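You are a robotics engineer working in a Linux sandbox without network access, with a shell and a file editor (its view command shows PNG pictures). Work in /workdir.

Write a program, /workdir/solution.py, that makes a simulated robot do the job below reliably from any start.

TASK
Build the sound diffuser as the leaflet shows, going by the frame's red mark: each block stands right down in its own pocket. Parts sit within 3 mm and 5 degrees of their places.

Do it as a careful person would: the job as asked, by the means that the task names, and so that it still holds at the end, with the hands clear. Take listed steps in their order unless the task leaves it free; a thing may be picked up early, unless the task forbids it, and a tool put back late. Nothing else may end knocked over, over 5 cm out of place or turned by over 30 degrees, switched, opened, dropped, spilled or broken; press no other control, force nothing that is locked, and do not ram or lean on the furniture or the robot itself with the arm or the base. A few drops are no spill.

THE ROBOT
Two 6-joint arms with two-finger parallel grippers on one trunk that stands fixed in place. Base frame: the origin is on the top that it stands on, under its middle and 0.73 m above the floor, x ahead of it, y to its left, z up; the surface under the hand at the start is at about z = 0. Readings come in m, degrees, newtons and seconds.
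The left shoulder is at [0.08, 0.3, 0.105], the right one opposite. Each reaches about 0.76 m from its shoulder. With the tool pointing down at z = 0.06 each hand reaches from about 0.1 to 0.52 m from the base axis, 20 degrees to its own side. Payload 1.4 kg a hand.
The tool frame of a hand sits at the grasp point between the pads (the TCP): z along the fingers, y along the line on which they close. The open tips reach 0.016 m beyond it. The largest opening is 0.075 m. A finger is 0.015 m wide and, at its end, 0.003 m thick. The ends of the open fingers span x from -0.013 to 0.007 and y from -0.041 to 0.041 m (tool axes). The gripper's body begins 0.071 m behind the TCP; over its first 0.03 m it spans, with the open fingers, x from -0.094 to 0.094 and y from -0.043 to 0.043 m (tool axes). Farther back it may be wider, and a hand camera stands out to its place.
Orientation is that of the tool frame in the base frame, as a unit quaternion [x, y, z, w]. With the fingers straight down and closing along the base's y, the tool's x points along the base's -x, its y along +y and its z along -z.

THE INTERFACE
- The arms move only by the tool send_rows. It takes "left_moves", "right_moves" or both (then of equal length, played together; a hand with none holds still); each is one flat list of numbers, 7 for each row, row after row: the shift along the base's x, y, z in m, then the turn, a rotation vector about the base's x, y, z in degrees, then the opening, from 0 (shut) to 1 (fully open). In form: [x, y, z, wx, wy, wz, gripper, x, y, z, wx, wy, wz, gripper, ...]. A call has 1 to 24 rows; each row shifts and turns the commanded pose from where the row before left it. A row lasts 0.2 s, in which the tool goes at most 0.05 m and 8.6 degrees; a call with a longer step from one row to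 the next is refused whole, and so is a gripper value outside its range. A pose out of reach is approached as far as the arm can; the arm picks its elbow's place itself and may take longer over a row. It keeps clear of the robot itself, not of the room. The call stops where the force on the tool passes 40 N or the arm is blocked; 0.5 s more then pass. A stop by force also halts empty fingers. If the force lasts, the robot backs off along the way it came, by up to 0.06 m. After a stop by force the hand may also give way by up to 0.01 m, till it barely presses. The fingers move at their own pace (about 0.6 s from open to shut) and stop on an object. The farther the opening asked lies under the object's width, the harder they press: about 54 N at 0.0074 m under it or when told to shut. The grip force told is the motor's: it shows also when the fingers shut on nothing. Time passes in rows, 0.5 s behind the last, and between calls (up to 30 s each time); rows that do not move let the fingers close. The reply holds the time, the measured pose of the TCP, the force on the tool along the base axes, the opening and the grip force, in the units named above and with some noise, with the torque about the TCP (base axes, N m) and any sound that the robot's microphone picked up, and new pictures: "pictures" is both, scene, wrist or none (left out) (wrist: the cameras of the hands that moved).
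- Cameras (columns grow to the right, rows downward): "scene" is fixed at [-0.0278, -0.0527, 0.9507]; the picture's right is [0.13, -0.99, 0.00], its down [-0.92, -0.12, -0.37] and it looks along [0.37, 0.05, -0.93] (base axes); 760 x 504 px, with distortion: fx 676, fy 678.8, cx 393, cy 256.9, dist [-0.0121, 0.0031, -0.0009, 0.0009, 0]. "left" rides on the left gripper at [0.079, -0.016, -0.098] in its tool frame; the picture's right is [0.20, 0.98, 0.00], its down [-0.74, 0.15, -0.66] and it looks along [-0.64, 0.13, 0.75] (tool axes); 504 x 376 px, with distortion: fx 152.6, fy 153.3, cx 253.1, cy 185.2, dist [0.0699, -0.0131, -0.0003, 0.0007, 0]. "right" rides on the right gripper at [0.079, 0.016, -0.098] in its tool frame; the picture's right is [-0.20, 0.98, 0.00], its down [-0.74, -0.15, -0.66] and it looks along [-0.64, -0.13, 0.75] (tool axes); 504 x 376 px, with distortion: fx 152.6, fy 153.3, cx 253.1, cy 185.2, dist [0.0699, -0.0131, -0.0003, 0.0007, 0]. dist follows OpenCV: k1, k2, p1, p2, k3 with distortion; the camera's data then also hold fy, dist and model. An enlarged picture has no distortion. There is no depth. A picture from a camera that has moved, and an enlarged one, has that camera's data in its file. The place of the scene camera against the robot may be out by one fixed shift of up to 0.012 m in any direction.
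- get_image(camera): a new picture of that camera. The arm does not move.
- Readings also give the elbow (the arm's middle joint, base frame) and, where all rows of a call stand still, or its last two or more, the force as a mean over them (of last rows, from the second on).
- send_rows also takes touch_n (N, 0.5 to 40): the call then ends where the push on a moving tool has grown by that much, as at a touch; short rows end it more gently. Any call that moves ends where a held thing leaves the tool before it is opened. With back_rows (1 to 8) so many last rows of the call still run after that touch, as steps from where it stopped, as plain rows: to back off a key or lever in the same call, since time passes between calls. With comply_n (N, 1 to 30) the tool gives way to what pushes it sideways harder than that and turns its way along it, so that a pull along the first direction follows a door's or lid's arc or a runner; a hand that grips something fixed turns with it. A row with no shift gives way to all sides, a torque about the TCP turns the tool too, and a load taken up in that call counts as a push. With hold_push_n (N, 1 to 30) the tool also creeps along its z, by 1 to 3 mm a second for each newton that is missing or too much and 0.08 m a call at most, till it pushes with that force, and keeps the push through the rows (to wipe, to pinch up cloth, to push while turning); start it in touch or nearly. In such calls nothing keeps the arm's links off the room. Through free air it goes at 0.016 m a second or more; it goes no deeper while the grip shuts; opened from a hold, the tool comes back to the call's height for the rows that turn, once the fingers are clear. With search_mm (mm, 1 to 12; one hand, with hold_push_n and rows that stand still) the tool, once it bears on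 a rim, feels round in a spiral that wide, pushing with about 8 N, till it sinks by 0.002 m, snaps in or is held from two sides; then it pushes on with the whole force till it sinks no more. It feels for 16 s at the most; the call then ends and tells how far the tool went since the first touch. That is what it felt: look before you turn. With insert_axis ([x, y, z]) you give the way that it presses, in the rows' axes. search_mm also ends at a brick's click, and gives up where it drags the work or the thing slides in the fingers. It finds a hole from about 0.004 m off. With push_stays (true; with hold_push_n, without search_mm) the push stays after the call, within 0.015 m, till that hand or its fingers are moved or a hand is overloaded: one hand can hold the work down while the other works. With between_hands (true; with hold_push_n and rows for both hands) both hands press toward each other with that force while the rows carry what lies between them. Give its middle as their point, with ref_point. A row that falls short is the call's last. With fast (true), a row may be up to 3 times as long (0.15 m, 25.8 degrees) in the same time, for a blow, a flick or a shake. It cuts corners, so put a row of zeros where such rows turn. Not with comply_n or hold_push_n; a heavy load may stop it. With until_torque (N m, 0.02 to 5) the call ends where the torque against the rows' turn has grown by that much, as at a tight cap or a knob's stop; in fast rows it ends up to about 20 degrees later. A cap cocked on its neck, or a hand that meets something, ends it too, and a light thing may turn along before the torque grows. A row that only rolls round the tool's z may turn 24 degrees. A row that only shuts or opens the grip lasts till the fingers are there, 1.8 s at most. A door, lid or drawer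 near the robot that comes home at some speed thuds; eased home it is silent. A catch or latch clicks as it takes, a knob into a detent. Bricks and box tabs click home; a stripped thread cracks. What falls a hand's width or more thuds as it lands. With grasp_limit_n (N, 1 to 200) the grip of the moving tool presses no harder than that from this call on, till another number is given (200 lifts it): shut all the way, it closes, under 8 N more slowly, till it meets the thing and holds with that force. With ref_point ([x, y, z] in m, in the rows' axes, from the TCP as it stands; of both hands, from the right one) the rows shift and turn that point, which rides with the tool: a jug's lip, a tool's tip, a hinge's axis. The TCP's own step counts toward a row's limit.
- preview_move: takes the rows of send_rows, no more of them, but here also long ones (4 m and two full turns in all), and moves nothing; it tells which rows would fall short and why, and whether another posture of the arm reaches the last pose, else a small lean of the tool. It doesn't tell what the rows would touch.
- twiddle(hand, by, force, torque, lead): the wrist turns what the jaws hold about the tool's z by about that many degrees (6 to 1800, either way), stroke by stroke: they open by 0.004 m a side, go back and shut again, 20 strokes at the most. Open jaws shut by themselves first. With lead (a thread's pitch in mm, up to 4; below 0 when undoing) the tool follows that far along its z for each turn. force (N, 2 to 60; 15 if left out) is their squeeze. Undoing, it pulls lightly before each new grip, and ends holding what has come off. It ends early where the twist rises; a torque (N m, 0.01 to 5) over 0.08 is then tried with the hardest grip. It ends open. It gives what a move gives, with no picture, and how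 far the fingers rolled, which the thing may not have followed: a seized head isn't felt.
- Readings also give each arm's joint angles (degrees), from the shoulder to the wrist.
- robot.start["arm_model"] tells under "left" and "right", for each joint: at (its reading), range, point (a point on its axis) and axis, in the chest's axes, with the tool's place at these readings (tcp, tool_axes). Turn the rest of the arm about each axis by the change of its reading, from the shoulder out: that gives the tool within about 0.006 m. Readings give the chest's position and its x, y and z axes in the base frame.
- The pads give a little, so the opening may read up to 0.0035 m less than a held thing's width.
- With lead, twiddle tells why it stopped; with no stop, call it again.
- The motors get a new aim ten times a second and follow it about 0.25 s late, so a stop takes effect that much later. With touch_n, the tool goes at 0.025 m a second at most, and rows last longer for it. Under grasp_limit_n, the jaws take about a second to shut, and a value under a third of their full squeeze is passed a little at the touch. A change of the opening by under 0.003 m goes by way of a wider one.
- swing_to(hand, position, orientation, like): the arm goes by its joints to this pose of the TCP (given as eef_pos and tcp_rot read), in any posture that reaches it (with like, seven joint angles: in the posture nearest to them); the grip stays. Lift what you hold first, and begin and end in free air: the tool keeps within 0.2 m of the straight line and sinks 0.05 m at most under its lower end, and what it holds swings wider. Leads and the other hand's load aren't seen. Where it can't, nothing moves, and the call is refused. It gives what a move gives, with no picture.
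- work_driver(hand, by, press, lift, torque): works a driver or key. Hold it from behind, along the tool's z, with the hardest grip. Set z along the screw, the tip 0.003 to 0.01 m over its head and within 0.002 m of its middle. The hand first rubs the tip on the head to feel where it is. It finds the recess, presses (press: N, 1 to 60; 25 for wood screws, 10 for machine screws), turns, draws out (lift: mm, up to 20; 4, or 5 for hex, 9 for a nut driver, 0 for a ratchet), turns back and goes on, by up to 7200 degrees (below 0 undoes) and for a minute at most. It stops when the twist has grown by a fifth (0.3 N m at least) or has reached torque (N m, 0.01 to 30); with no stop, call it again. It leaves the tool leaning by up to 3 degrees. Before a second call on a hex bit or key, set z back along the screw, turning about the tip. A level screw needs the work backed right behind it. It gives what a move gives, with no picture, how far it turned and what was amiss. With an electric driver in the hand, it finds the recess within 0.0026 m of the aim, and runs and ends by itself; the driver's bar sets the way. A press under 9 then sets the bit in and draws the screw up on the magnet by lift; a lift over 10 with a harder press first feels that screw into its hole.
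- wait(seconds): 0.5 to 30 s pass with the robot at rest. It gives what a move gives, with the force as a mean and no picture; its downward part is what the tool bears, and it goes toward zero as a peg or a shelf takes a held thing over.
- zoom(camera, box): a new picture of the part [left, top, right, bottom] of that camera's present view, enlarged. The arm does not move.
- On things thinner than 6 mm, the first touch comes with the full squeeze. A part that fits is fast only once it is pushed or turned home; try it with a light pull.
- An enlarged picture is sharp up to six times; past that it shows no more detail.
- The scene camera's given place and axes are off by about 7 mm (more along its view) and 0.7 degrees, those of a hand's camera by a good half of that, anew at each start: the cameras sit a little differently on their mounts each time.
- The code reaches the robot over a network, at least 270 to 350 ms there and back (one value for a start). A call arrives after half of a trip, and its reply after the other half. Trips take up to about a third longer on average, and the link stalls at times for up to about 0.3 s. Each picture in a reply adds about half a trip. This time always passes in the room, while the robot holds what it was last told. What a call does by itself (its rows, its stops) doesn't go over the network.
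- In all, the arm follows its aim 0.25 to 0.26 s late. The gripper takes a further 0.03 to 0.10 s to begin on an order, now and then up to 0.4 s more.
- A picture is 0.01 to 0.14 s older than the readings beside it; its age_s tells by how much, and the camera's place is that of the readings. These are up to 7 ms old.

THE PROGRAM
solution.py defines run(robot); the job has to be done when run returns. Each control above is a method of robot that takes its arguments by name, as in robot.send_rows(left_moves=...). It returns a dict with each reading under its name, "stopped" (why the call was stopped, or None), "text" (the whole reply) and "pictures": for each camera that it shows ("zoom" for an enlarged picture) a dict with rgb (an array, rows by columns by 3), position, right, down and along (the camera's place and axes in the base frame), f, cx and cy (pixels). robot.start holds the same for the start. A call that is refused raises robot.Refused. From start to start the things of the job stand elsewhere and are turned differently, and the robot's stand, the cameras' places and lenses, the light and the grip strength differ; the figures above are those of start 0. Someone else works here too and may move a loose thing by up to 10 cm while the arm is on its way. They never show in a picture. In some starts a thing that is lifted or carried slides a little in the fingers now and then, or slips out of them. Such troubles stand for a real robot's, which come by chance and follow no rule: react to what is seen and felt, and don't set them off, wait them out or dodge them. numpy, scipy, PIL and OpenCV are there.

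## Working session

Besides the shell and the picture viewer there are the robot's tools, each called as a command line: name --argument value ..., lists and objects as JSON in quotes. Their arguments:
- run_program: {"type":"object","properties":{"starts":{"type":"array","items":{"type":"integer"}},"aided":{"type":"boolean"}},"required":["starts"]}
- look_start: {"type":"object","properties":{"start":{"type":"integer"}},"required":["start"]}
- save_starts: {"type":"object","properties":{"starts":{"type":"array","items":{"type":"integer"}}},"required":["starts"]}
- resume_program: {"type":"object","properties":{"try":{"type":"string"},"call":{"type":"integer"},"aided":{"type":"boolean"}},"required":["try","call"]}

Start 0 reads:
time: 0.0
left_eef_pos: [0.3974, 0.297, 0.1245]
left_tcp_rot: [0.0, 1.0, -0.003, -0.011]
left_ft_force: [-0.5, -0.1, 0.3]
left_ft_torque: [0.0, -0.02, -0.01]
left_finger_gap: 0.0749
left_gripper_force: 0.1
left_joint angles: [0.3, 25.9, 0.0, 73.0, 82.4, 89.7, 0.3]
left_elbow: [0.195, 0.2988, 0.3419]
right_eef_pos: [0.3983, -0.2972, 0.1251]
right_tcp_rot: [0.0, 1.0, 0.002, -0.012]
right_ft_force: [-0.4, -0.1, 0.3]
right_ft_torque: [-0.03, 0.01, 0.01]
right_finger_gap: 0.0749
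right_gripper_force: 0.1
right_joint angles: [0.3, 26.3, 0.0, 72.3, 82.8, 89.8, 0.4]
right_elbow: [0.1969, -0.299, 0.342]
chest position: [-0.0001, 0.0, 0.1049]
chest axes: [[1.0, 0.0, 0.0], [0.0, 1.0, 0.0], [0.0, 0.0, 1.0]]
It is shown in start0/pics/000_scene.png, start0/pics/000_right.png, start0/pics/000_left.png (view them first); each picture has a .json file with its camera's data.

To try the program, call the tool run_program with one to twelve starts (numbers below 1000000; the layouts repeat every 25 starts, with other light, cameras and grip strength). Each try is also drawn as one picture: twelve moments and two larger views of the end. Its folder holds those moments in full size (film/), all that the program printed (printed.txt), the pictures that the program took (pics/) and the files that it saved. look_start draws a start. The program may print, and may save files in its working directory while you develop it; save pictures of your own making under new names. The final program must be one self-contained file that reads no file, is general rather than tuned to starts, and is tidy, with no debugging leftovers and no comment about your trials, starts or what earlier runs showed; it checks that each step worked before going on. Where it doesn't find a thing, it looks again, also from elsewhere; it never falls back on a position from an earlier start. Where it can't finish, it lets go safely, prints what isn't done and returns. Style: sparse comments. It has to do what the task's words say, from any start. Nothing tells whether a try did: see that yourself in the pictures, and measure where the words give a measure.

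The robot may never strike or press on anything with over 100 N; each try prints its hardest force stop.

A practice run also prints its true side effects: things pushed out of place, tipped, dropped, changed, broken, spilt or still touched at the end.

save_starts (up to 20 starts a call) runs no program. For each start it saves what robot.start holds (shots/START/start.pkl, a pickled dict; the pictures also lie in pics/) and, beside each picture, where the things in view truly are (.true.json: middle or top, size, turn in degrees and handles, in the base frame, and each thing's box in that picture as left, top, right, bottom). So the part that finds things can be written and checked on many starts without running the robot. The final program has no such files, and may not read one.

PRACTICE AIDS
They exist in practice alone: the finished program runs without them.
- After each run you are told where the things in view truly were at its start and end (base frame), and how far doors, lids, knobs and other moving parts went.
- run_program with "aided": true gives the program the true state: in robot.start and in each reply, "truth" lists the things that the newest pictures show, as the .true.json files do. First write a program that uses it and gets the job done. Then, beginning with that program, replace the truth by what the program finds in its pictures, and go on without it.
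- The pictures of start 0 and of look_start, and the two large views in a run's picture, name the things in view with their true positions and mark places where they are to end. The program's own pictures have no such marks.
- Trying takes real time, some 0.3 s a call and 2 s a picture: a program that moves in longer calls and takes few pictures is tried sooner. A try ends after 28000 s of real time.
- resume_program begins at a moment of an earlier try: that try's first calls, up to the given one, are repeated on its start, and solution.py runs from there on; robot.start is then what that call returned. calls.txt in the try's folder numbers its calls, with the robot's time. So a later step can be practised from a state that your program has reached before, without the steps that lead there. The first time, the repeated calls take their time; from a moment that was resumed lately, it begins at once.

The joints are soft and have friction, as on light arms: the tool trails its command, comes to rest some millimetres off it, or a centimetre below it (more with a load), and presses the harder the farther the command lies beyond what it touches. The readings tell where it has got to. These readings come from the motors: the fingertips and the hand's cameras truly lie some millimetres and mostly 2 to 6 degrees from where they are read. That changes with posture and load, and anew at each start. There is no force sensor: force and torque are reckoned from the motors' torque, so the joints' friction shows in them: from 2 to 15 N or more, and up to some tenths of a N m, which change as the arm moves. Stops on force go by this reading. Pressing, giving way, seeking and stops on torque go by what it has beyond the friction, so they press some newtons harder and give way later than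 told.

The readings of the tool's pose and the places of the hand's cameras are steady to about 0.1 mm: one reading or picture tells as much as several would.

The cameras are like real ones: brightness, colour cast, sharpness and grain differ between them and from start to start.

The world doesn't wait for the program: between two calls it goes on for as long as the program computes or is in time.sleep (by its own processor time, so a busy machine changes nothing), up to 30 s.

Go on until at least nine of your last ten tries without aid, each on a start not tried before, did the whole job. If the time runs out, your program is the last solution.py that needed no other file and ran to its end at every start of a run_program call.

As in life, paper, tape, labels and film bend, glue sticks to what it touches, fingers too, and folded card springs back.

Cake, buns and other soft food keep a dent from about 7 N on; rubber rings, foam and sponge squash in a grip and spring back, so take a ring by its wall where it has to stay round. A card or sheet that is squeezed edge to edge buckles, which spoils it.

```bash
cd /workdir; ls -laR . | head -50; cat start0/pics/*.json; nproc; free -g; python3 -c "import cv2, scipy, numpy; print(cv2.__version__, scipy.__version__, numpy.__version__)"
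```

```text
.:
total 16
drwxr-xr-x  4 agent agent 4096 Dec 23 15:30 .
drwxr-xr-x 22 root  root  4096 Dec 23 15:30 ..
drwxr-xr-x  2 agent agent 4096 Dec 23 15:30 pics
drwxr-xr-x  3 agent agent 4096 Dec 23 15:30 start0

./pics:
total 8
drwxr-xr-x 2 agent agent 4096 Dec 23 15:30 .
drwxr-xr-x 4 agent agent 4096 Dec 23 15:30 ..

./start0:
total 12
drwxr-xr-x 3 agent agent 4096 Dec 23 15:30 .
drwxr-xr-x 4 agent agent 4096 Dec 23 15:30 ..
drwxr-xr-x 2 agent agent 4096 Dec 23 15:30 pics

./start0/pics:
total 1112
drwxr-xr-x 2 agent agent   4096 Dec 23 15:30 .
drwxr-xr-x 3 agent agent   4096 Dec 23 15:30 ..
-rw-r--r-- 1 agent agent    277 Jan  1  1970 000_left.json
-rw-r--r-- 1 agent agent 259103 Jan  1  1970 000_left.png
-rw-r--r-- 1 agent agent    276 Jan  1  1970 000_right.json
-rw-r--r-- 1 agent agent 244610 Jan  1  1970 000_right.png
-rw-r--r-- 1 agent agent    279 Jan  1  1970 000_scene.json
-rw-r--r-- 1 agent agent 607765 Jan  1  1970 000_scene.png
{"position": [0.321, 0.2818, 0.2227], "right": [-0.2014, 0.9795, -0.0012], "down": [0.7536, 0.1557, 0.6386], "along": [0.6256, 0.1277, -0.7696], "f": 152.6, "cx": 253.1, "cy": 185.2, "fy": 153.3, "dist": [0.0699, -0.0131, -0.0003, 0.0007, 0], "model": "radial", "age_s": 0.049}{"position": [0.3226, -0.2805, 0.2253], "right": [0.2051, 0.9787, -0.0029], "down": [0.754, -0.1561, 0.6381], "along": [0.624, -0.1332, -0.77], "f": 152.6, "cx": 253.1, "cy": 185.2, "fy": 153.3, "dist": [0.0699, -0.0131, -0.0003, 0.0007, 0], "model": "radial", "age_s": 0.034}{"position": [-0.0278, -0.0527, 0.9507], "right": [0.1307, -0.9914, 0.0], "down": [-0.9199, -0.1213, -0.3729], "along": [0.3697, 0.0488, -0.9279], "f": 676.0, "cx": 393.0, "cy": 256.9, "fy": 678.8, "dist": [-0.0121, 0.0031, -0.0009, 0.0009, 0], "model": "radial", "age_s": 0.102}2
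               total        used        free      shared  buff/cache   available
Mem:               3           0           3           0           0           3
Swap:              0           0           0
4.12.0 1.16.1 2.3.5
```

View /workdir/start0/pics/000_scene.png

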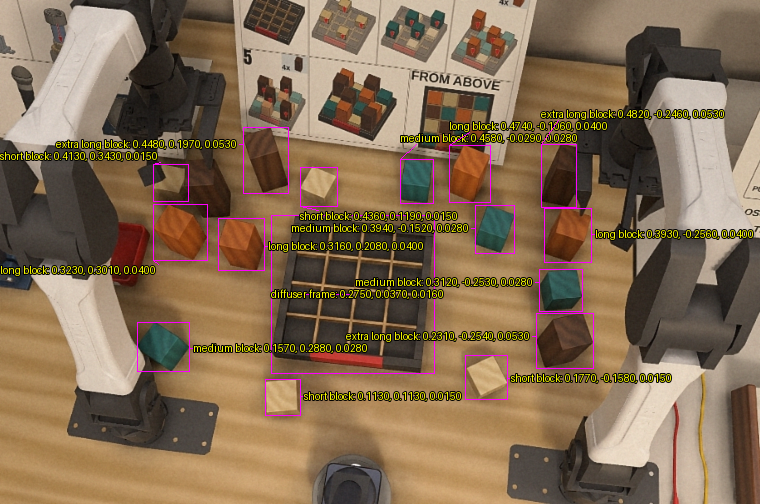

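View /workdir/start0/pics/000_right.png

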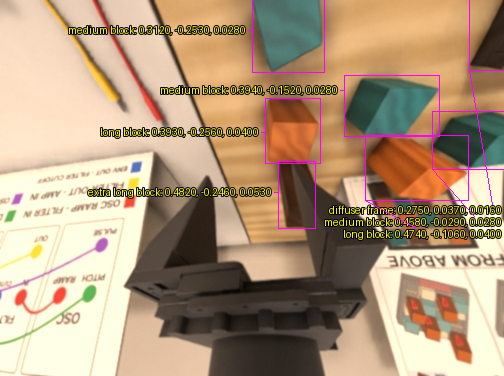

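View /workdir/start0/pics/000_left.png

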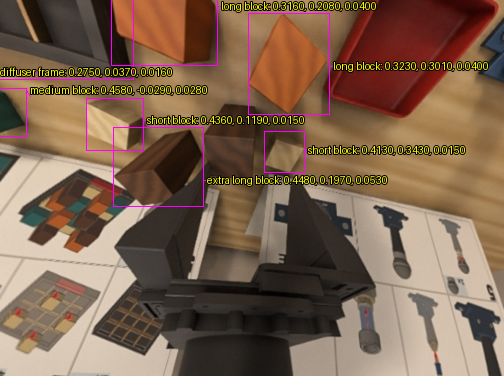

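save_starts --starts '[0,1,2,3,4,5,6,7,8,9,10,11,12]'

```text
shots/0: start.pkl, pics/000_scene.true.json, pics/000_right.true.json, pics/000_left.true.json
shots/1: start.pkl, pics/000_scene.true.json, pics/000_right.true.json, pics/000_left.true.json
shots/2: start.pkl, pics/000_scene.true.json, pics/000_right.true.json, pics/000_left.true.json
shots/3: start.pkl, pics/000_scene.true.json, pics/000_right.true.json, pics/000_left.true.json
shots/4: start.pkl, pics/000_scene.true.json, pics/000_right.true.json, pics/000_left.true.json
shots/5: start.pkl, pics/000_scene.true.json, pics/000_right.true.json, pics/000_left.true.json
shots/6: start.pkl, pics/000_scene.true.json, pics/000_right.true.json, pics/000_left.true.json
shots/7: start.pkl, pics/000_scene.true.json, pics/000_right.true.json, pics/000_left.true.json
shots/8: start.pkl, pics/000_scene.true.json, pics/000_right.true.json, pics/000_left.true.json
shots/9: start.pkl, pics/000_scene.true.json, pics/000_right.true.json, pics/000_left.true.json
shots/10: start.pkl, pics/000_scene.true.json, pics/000_right.true.json, pics/000_left.true.json
shots/11: start.pkl, pics/000_scene.true.json, pics/000_right.true.json, pics/000_left.true.json
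shots/12: start.pkl, pics/000_scene.true.json, pics/000_right.true.json, pics/000_left.true.json
```

look_start --start 1

```text
time: 0.0
left_eef_pos: [0.3986, 0.2968, 0.1168]
left_tcp_rot: [0.001, 1.0, -0.002, -0.009]
left_ft_force: [-0.1, -0.1, -0.5]
left_ft_torque: [-0.01, -0.01, 0.0]
left_finger_gap: 0.0751
left_gripper_force: 0.2
left_joint angles: [0.4, 25.8, 0.0, 74.9, 80.3, 89.8, 0.3]
left_elbow: [0.195, 0.2991, 0.3431]
right_eef_pos: [0.3952, -0.2976, 0.1242]
right_tcp_rot: [0.001, 1.0, 0.001, -0.016]
right_ft_force: [0.0, 0.8, -0.5]
right_ft_torque: [0.02, 0.04, -0.01]
right_finger_gap: 0.0751
right_gripper_force: 0.0
right_joint angles: [0.3, 25.9, 0.0, 73.1, 82.7, 89.9, 0.4]
right_elbow: [0.195, -0.2989, 0.3421]
chest position: [-0.0002, -0.0, 0.105]
chest axes: [[1.0, 0.0, 0.0], [0.0, 1.0, 0.0], [0.0, 0.0, 1.0]]
pictures: runs/002_start1/pics/000_scene.png, runs/002_start1/pics/000_right.png, runs/002_start1/pics/000_left.png
```

```bash
cd /workdir; ls -R shots/0 runs; cat shots/0/pics/000_scene.true.json; echo; python3 -c "
import pickle
d=pickle.load(open('shots/0/start.pkl','rb'))
for k,v in d.items():
    if k=='pictures':
        for c,p in v.items(): print(c,{a:(b if a!='rgb' else b.shape) for a,b in p.items()})
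    else: print(k,repr(v))
"
```

```text
runs:
002_start1

runs/002_start1:
pics

runs/002_start1/pics:
000_left.json
000_left.png
000_right.json
000_right.png
000_scene.json
000_scene.png

shots/0:
pics
start.pkl

shots/0/pics:
000_left.json
000_left.png
000_left.true.json
000_right.json
000_right.png
000_right.true.json
000_scene.json
000_scene.png
000_scene.true.json
{"time_s": 0.0, "things": [{"name": "diffuser frame", "centre": [0.275, 0.037, 0.016], "size": [0.207, 0.208, 0.032], "yaw": -89.0, "tilt": 0, "foot_top_z": [0.0, 0.033], "box": [271, 215, 434, 373]}, {"name": "short block", "centre": [0.177, -0.158, 0.015], "size": [0.042, 0.042, 0.03], "yaw": -58.0, "tilt": 0, "foot_top_z": [0.0, 0.03], "box": [465, 355, 507, 399]}, {"name": "short block", "centre": [0.113, 0.113, 0.015], "size": [0.042, 0.042, 0.03], "yaw": -77.0, "tilt": 0, "foot_top_z": [0.0, 0.03], "box": [265, 379, 300, 415]}, {"name": "short block", "centre": [0.413, 0.343, 0.015], "size": [0.042, 0.042, 0.03], "yaw": -94.0, "tilt": 0, "foot_top_z": [0.0, 0.03], "box": [153, 164, 188, 201]}, {"name": "short block", "centre": [0.436, 0.119, 0.015], "size": [0.042, 0.042, 0.03], "yaw": -107.0, "tilt": 0, "foot_top_z": [0.0, 0.03], "box": [300, 167, 337, 206]}, {"name": "medium block", "centre": [0.458, -0.029, 0.028], "size": [0.042, 0.042, 0.055], "yaw": -91.0, "tilt": 0, "foot_top_z": [0.0, 0.055], "box": [400, 159, 433, 203]}, {"name": "medium block", "centre": [0.394, -0.152, 0.028], "size": [0.042, 0.042, 0.055], "yaw": -103.0, "tilt": 0, "foot_top_z": [0.0, 0.055], "box": [475, 205, 514, 253]}, {"name": "medium block", "centre": [0.157, 0.288, 0.028], "size": [0.042, 0.042, 0.055], "yaw": -114.0, "tilt": 0, "foot_top_z": [0.0, 0.055], "box": [137, 322, 189, 371]}, {"name": "medium block", "centre":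 [0.312, -0.253, 0.028], "size": [0.042, 0.042, 0.055], "yaw": -77.0, "tilt": 0, "foot_top_z": [0.0, 0.055], "box": [539, 269, 582, 311]}, {"name": "long block", "centre": [0.474, -0.106, 0.04], "size": [0.042, 0.042, 0.08], "yaw": 72.0, "tilt": 0, "foot_top_z": [0.0, 0.08], "box": [449, 145, 490, 202]}, {"name": "long block", "centre": [0.316, 0.208, 0.04], "size": [0.042, 0.042, 0.08], "yaw": -95.0, "tilt": 0, "foot_top_z": [0.0, 0.08], "box": [218, 218, 264, 270]}, {"name": "long block", "centre": [0.323, 0.301, 0.04], "size": [0.042, 0.042, 0.08], "yaw": -107.0, "tilt": 0, "foot_top_z": [0.0, 0.08], "box": [153, 204, 207, 260]}, {"name": "long block", "centre": [0.393, -0.256, 0.04], "size": [0.042, 0.042, 0.08], "yaw": -102.0, "tilt": 0, "foot_top_z": [0.0, 0.08], "box": [544, 208, 591, 262]}, {"name": "extra long block", "centre": [0.482, -0.246, 0.053], "size": [0.042, 0.042, 0.105], "yaw": -96.0, "tilt": 0, "foot_top_z": [0.0, 0.105], "box": [541, 144, 576, 207]}, {"name": "extra long block", "centre": [0.231, -0.254, 0.053], "size": [0.042, 0.042, 0.105], "yaw": -70.0, "tilt": 0, "foot_top_z": [0.0, 0.105], "box": [536, 313, 593, 368]}, {"name": "extra long block", "centre": [0.448, 0.197, 0.053], "size": [0.042, 0.042, 0.105], "yaw": 27.0, "tilt": 0, "foot_top_z": [0.0, 0.105], "box": [243, 127, 288, 193]}]}
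stopped None
text 'time: 0.0\nleft_eef_pos: [0.3974, 0.297, 0.1245]\nleft_tcp_rot: [0.0, 1.0, -0.003, -0.011]\nleft_ft_force: [-0.5, -0.1, 0.3]\nleft_ft_torque: [0.0, -0.02, -0.01]\nleft_finger_gap: 0.0749\nleft_gripper_force: 0.1\nleft_joint angles: [0.3, 25.9, 0.0, 73.0, 82.4, 89.7, 0.3]\nleft_elbow: [0.195, 0.2988, 0.3419]\nright_eef_pos: [0.3983, -0.2972, 0.1251]\nright_tcp_rot: [0.0, 1.0, 0.002, -0.012]\nright_ft_force: [-0.4, -0.1, 0.3]\nright_ft_torque: [-0.03, 0.01, 0.01]\nright_finger_gap: 0.0749\nright_gripper_force: 0.1\nright_joint angles: [0.3, 26.3, 0.0, 72.3, 82.8, 89.8, 0.4]\nright_elbow: [0.1969, -0.299, 0.342]\nchest position: [-0.0001, 0.0, 0.1049]\nchest axes: [[1.0, 0.0, 0.0], [0.0, 1.0, 0.0], [0.0, 0.0, 1.0]]'
time 0.0
left_eef_pos [0.3974, 0.297, 0.1245]
left_tcp_rot [0.0, 1.0, -0.003, -0.011]
left_ft_force [-0.5, -0.1, 0.3]
left_ft_torque [0.0, -0.02, -0.01]
left_finger_gap 0.0749
left_gripper_force 0.1
left_joint angles [0.3, 25.9, 0.0, 73.0, 82.4, 89.7, 0.3]
left_elbow [0.195, 0.2988, 0.3419]
right_eef_pos [0.3983, -0.2972, 0.1251]
right_tcp_rot [0.0, 1.0, 0.002, -0.012]
right_ft_force [-0.4, -0.1, 0.3]
right_ft_torque [-0.03, 0.01, 0.01]
right_finger_gap 0.0749
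right_gripper_force 0.1
right_joint angles [0.3, 26.3, 0.0, 72.3, 82.8, 89.8, 0.4]
right_elbow [0.1969, -0.299, 0.342]
chest position [-0.0001, 0.0, 0.1049]
chest axes [[1.0, 0.0, 0.0], [0.0, 1.0, 0.0], [0.0, 0.0, 1.0]]
scene {'position': array([-0.0278, -0.0527,  0.9507]), 'right': array([ 0.1307, -0.9914,  0.    ]), 'down': array([-0.9199, -0.1213, -0.3729]), 'along': array([ 0.3697,  0.0488, -0.9279]), 'f': 676.0, 'cx': 393.0, 'cy': 256.9, 'fy': 678.8, 'dist': array([-0.0121,  0.0031, -0.0009,  0.0009,  0.    ]), 'model': 'radial', 'age_s': 0.102, 'rgb': (504, 760, 3)}
right {'position': array([ 0.3226, -0.2805,  0.2253]), 'right': array([ 0.2051,  0.9787, -0.0029]), 'down': array([ 0.754 , -0.1561,  0.6381]), 'along': array([ 0.624 , -0.1332, -0.77  ]), 'f': 152.6, 'cx': 253.1, 'cy': 185.2, 'fy': 153.3, 'dist': array([ 0.0699, -0.0131, -0.0003,  0.0007,  0.    ]), 'model': 'radial', 'age_s': 0.034, 'rgb': (376, 504, 3)}
left {'position': array([0.321 , 0.2818, 0.2227]), 'right': array([-0.2014,  0.9795, -0.0012]), 'down': array([0.7536, 0.1557, 0.6386]), 'along': array([ 0.6256,  0.1277, -0.7696]), 'f': 152.6, 'cx': 253.1, 'cy': 185.2, 'fy': 153.3, 'dist': array([ 0.0699, -0.0131, -0.0003,  0.0007,  0.    ]), 'model': 'radial', 'age_s': 0.049, 'rgb': (376, 504, 3)}
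arm_model {'left': {'at': [0.32, 25.94, 0.0, 72.97, 82.41, 89.72, 0.32], 'range': [[-148.0, 173.0], [-88.0, 118.0], [0.0, 0.0], [2.0, 175.0], [-88.0, 88.0], [2.0, 178.0], [-118.0, 118.0]], 'point': [[0.06, 0.3, -0.0409], [0.08, 0.2999, 0.0], [0.08, 0.2999, 0.0], [0.1955, 0.2992, 0.2374], [0.4468, 0.2978, 0.2587], [0.4846, 0.2976, 0.1839], [0.4443, 0.2977, 0.1495]], 'axis': [[0.0, 0.0, -1.0], [0.0056, 1.0, 0.0], [0.0, 0.0, 0.0], [0.0056, 1.0, 0.0], [0.0056, 1.0, 0.0], [0.9997, -0.0056, -0.0232], [0.0232, 0.0048, 0.9997]], 'slides': [False, False, False, False, False, False, False], 'tcp': [0.3973, 0.297, 0.0195], 'tool_axes': [[-0.9997, 0.0, 0.0232], [-0.0001, 1.0, -0.0048], [-0.0232, -0.0048, -0.9997]]}, 'right': {'at': [0.34, 26.29, 0.0, 72.34, 82.77, 89.81, 0.38], 'range': [[-148.0, 173.0], [-88.0, 118.0], [0.0, 0.0], [2.0, 175.0], [-88.0, 88.0], [2.0, 178.0], [-118.0, 118.0]], 'point': [[0.06, -0.3, -0.0409], [0.08, -0.2999, 0.0], [0.08, -0.2999, 0.0], [0.1969, -0.2992, 0.2367], [0.4482, -0.2977, 0.2593], [0.4858, -0.2975, 0.1843], [0.4455, -0.2976, 0.15]], 'axis': [[0.0, 0.0, 1.0], [-0.0059, 1.0, 0.0], [0.0, 0.0, 0.0], [-0.0059, 1.0, 0.0], [-0.0059, 1.0, 0.0], [-0.9997, -0.0059, 0.0246], [-0.0246, 0.0032, -0.9997]], 'slides': [False, False, False, False, False, False, False], 'tcp': [0.3983, -0.2971, 0.0201], 'tool_axes': [[-0.9997, 0.0007, 0.0246], [0.0008, 1.0, 0.0032], [-0.0246, 0.0032, -0.9997]]}}
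```

View /workdir/runs/002_start1/pics/000_scene.png

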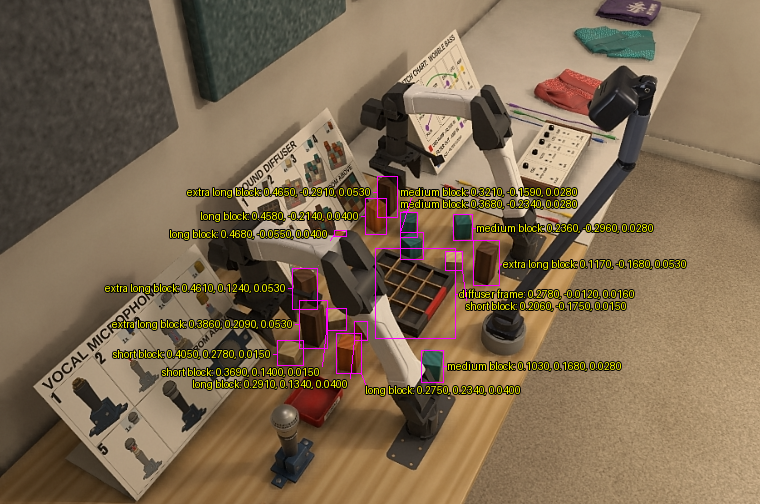

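View /workdir/shots/0/pics/000_scene.png

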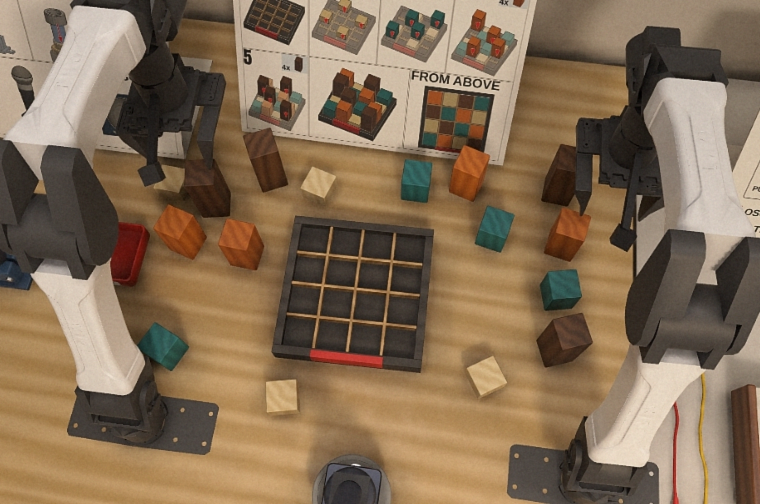

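save_starts --starts '[13,14,15,16,17,18,19,20,21,22,23,24,25,26,27,28,29,30,31,32]'

```text
shots/13: start.pkl, pics/000_scene.true.json, pics/000_right.true.json, pics/000_left.true.json
shots/14: start.pkl, pics/000_scene.true.json, pics/000_right.true.json, pics/000_left.true.json
shots/15: start.pkl, pics/000_scene.true.json, pics/000_right.true.json, pics/000_left.true.json
shots/16: start.pkl, pics/000_scene.true.json, pics/000_right.true.json, pics/000_left.true.json
shots/17: start.pkl, pics/000_scene.true.json, pics/000_right.true.json, pics/000_left.true.json
shots/18: start.pkl, pics/000_scene.true.json, pics/000_right.true.json, pics/000_left.true.json
shots/19: start.pkl, pics/000_scene.true.json, pics/000_right.true.json, pics/000_left.true.json
shots/20: start.pkl, pics/000_scene.true.json, pics/000_right.true.json, pics/000_left.true.json
shots/21: start.pkl, pics/000_scene.true.json, pics/000_right.true.json, pics/000_left.true.json
shots/22: start.pkl, pics/000_scene.true.json, pics/000_right.true.json, pics/000_left.true.json
shots/23: start.pkl, pics/000_scene.true.json, pics/000_right.true.json, pics/000_left.true.json
shots/24: start.pkl, pics/000_scene.true.json, pics/000_right.true.json, pics/000_left.true.json
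shots/25: start.pkl, pics/000_scene.true.json, pics/000_right.true.json, pics/000_left.true.json
shots/26: start.pkl, pics/000_scene.true.json, pics/000_right.true.json, pics/000_left.true.json
shots/27: start.pkl, pics/000_scene.true.json, pics/000_right.true.json, pics/000_left.true.json
shots/28: start.pkl, pics/000_scene.true.json, pics/000_right.true.json, pics/000_left.true.json
shots/29: start.pkl, pics/000_scene.true.json, pics/000_right.true.json, pics/000_left.true.json
shots/30: start.pkl, pics/000_scene.true.json, pics/000_right.true.json, pics/000_left.true.json
shots/31: start.pkl, pics/000_scene.true.json, pics/000_right.true.json, pics/000_left.true.json
shots/32: start.pkl, pics/000_scene.true.json, pics/000_right.true.json, pics/000_left.true.json
```

```bash
cd /workdir; mkdir -p tmp; cat > tools.py <<'E'
import pickle, json, numpy as np, cv2
def load(s): return pickle.load(open(f'/workdir/shots/{s}/start.pkl','rb'))
def truth(s,cam='scene'): return json.load(open(f'/workdir/shots/{s}/pics/000_{cam}.true.json'))['things']
def montage(ims,cols,path,scale=1.0):
    h=max(i.shape[0] for i in ims); w=max(i.shape[1] for i in ims)
    rows=(len(ims)+cols-1)//cols
    M=np.zeros((rows*h,cols*w,3),np.uint8)
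    for k,i in enumerate(ims): M[k//cols*h:k//cols*h+i.shape[0],k%cols*w:k%cols*w+i.shape[1]]=i
    if scale!=1: M=cv2.resize(M,None,fx=scale,fy=scale,interpolation=cv2.INTER_AREA)
    cv2.imwrite(path,M[...,::-1])
E
python3 -c "
from tools import *
for s in range(33):
    d=load(s); p=d['pictures']['scene']; T=truth(s)
    fr=[t for t in T if 'frame' in t['name']]
    print(s,p['position'],p['along'],p['f'],p['rgb'].shape,len(T),[(f['centre'],f['yaw'],f['size']) for f in fr], set(t['name'] for t in T if 'block' not in t['name'] and 'frame' not in t['name']))
for k in range(0,33,6):
    ims=[]
    for s in range(k,min(k+6,33)):
        im=load(s)['pictures']['scene']['rgb'].copy(); cv2.putText(im,str(s),(5,30),0,1,(255,255,0),2); ims.append(im)
    montage(ims,2,f'tmp/m{k}.png')
"
```

```text
0 [-0.0278 -0.0527  0.9507] [ 0.3697  0.0488 -0.9279] 676.0 (504, 760, 3) 16 [([0.275, 0.037, 0.016], -89.0, [0.207, 0.208, 0.032])] set()
1 [-0.2586  1.0318  1.2265] [ 0.3423 -0.6546 -0.6741] 681.5 (504, 760, 3) 16 [([0.278, -0.012, 0.016], -90.0, [0.207, 0.208, 0.032])] set()
2 [ 0.1073 -0.0593  0.9693] [ 0.2434  0.0528 -0.9685] 638.2 (504, 760, 3) 16 [([0.299, 0.031, 0.016], -86.0, [0.207, 0.208, 0.032])] set()
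3 [ 0.0699 -0.753   0.3108] [ 0.3562  0.905  -0.2328] 681.5 (504, 760, 3) 16 [([0.369, 0.029, 0.016], -100.0, [0.207, 0.208, 0.032])] {'red patch plug'}
4 [-0.041   0.327   0.8302] [ 0.4008 -0.4323 -0.8077] 562.4 (504, 760, 3) 16 [([0.323, -0.07, 0.016], -90.0, [0.207, 0.208, 0.032])] set()
5 [-0.0983  0.5926  1.1026] [ 0.3287 -0.4696 -0.8194] 681.5 (504, 760, 3) 16 [([0.322, 0.035, 0.016], -89.0, [0.207, 0.208, 0.032])] set()
6 [ 0.0522 -0.0891  0.9214] [ 0.3347  0.1023 -0.9368] 681.5 (504, 760, 3) 16 [([0.338, 0.021, 0.016], -88.0, [0.207, 0.208, 0.032])] set()
7 [0.105  0.0169 0.9832] [ 0.2357 -0.0544 -0.9703] 681.5 (504, 760, 3) 16 [([0.335, 0.029, 0.016], -88.0, [0.207, 0.208, 0.032])] set()
8 [0.0929 0.1735 0.9391] [ 0.2245 -0.2534 -0.941 ] 526.8 (504, 760, 3) 16 [([0.322, -0.058, 0.016], -91.0, [0.207, 0.208, 0.032])] set()
9 [ 0.0749 -0.2025  0.933 ] [ 0.2977  0.2555 -0.9198] 527.6 (504, 760, 3) 16 [([0.351, 0.03, 0.016], -86.0, [0.207, 0.208, 0.032])] set()
10 [-0.0837  0.0042  0.6108] [ 0.4967  0.0272 -0.8675] 326.8 (504, 760, 3) 16 [([0.311, 0.03, 0.016], -92.0, [0.207, 0.208, 0.032])] set()
11 [0.0727 0.0704 1.0089] [ 0.2491 -0.1839 -0.9509] 599.3 (504, 760, 3) 16 [([0.327, -0.086, 0.016], -88.0, [0.207, 0.208, 0.032])] set()
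12 [-0.0368  0.031   0.9749] [ 0.315  -0.0657 -0.9468] 681.5 (504, 760, 3) 16 [([0.238, -0.028, 0.016], -92.0, [0.207, 0.208, 0.032])] set()
13 [-0.1698  0.6014  1.0638] [ 0.3861 -0.4726 -0.7922] 681.5 (504, 760, 3) 16 [([0.309, 0.047, 0.016], -93.0, [0.207, 0.208, 0.032])] set()
14 [ 0.0406 -0.1285  0.9339] [ 0.3891  0.1494 -0.909 ] 598.7 (504, 760, 3) 16 [([0.343, -0.004, 0.016], -87.0, [0.207, 0.208, 0.032])] set()
15 [-0.0012  0.0631  0.9312] [ 0.3615 -0.071  -0.9297] 636.7 (504, 760, 3) 16 [([0.335, 0.047, 0.016], -91.0, [0.207, 0.208, 0.032])] set()
16 [-0.0089  0.357   0.8516] [ 0.3588 -0.4569 -0.814 ] 575.3 (504, 760, 3) 16 [([0.31, -0.065, 0.016], -84.0, [0.207, 0.208, 0.032])] set()
17 [-0.2038 -0.7007  1.0264] [ 0.4428  0.5211 -0.7296] 681.5 (504, 760, 3) 16 [([0.319, -0.066, 0.016], -90.0, [0.207, 0.208, 0.032])] set()
18 [-0.1656  0.5132  0.6827] [ 0.5238 -0.6679 -0.5287] 681.5 (504, 760, 3) 16 [([0.301, -0.374, 0.016], -87.0, [0.207, 0.208, 0.032])] set()
19 [-0.4359  0.8634  1.2806] [ 0.4344 -0.5361 -0.7238] 681.5 (504, 760, 3) 16 [([0.359, 0.042, 0.016], -85.0, [0.207, 0.208, 0.032])] set()
20 [-0.2195  0.6023  1.1005] [ 0.4082 -0.597  -0.6907] 681.5 (504, 760, 3) 16 [([0.28, -0.369, 0.016], -102.0, [0.207, 0.208, 0.032])] set()
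21 [0.1387 0.0267 0.9713] [ 0.2085 -0.0453 -0.977 ] 655.8 (504, 760, 3) 16 [([0.314, -0.053, 0.016], -92.0, [0.207, 0.208, 0.032])] set()
22 [0.1089 0.1606 0.949 ] [ 0.2701 -0.2002 -0.9418] 621.7 (504, 760, 3) 16 [([0.346, -0.001, 0.016], -92.0, [0.207, 0.208, 0.032])] set()
23 [-1.1906  1.184   1.064 ] [ 0.6608 -0.6183 -0.4255] 681.5 (504, 760, 3) 16 [([0.278, -0.309, 0.016], -93.0, [0.207, 0.208, 0.032])] set()
24 [-0.0081  0.3619  0.8025] [ 0.3887 -0.4579 -0.7996] 545.8 (504, 760, 3) 16 [([0.324, -0.073, 0.016], -91.0, [0.207, 0.208, 0.032])] set()
25 [ 0.1118 -0.0427  0.9925] [ 0.2055  0.0303 -0.9782] 622.3 (504, 760, 3) 16 [([0.275, 0.037, 0.016], -89.0, [0.207, 0.208, 0.032])] set()
26 [ 0.0459 -0.0186  0.9707] [ 0.2612  0.0427 -0.9643] 669.7 (504, 760, 3) 16 [([0.278, -0.012, 0.016], -90.0, [0.207, 0.208, 0.032])] set()
27 [ 0.0637 -0.1748  0.9378] [ 0.2981  0.2115 -0.9308] 558.9 (504, 760, 3) 16 [([0.299, 0.031, 0.016], -86.0, [0.207, 0.208, 0.032])] set()
28 [-0.0775  0.0199  0.6194] [ 0.5699  0.1379 -0.81  ] 364.5 (504, 760, 3) 16 [([0.369, 0.029, 0.016], -100.0, [0.207, 0.208, 0.032])] set()
29 [ 0.1346 -0.0569  0.9938] [ 0.1942 -0.0363 -0.9803] 680.2 (504, 760, 3) 16 [([0.323, -0.07, 0.016], -90.0, [0.207, 0.208, 0.032])] set()
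30 [-0.1104  0.6538  1.0561] [ 0.3418 -0.5193 -0.7832] 681.5 (504, 760, 3) 16 [([0.322, 0.035, 0.016], -89.0, [0.207, 0.208, 0.032])] set()
31 [ 0.1477 -0.0092  0.9547] [ 0.1871 -0.0037 -0.9823] 681.5 (504, 760, 3) 16 [([0.338, 0.021, 0.016], -88.0, [0.207, 0.208, 0.032])] set()
32 [-0.658  -1.2947  1.4637] [ 0.459   0.6229 -0.6335] 681.5 (504, 760, 3) 16 [([0.335, 0.029, 0.016], -88.0, [0.207, 0.208, 0.032])] set()
```

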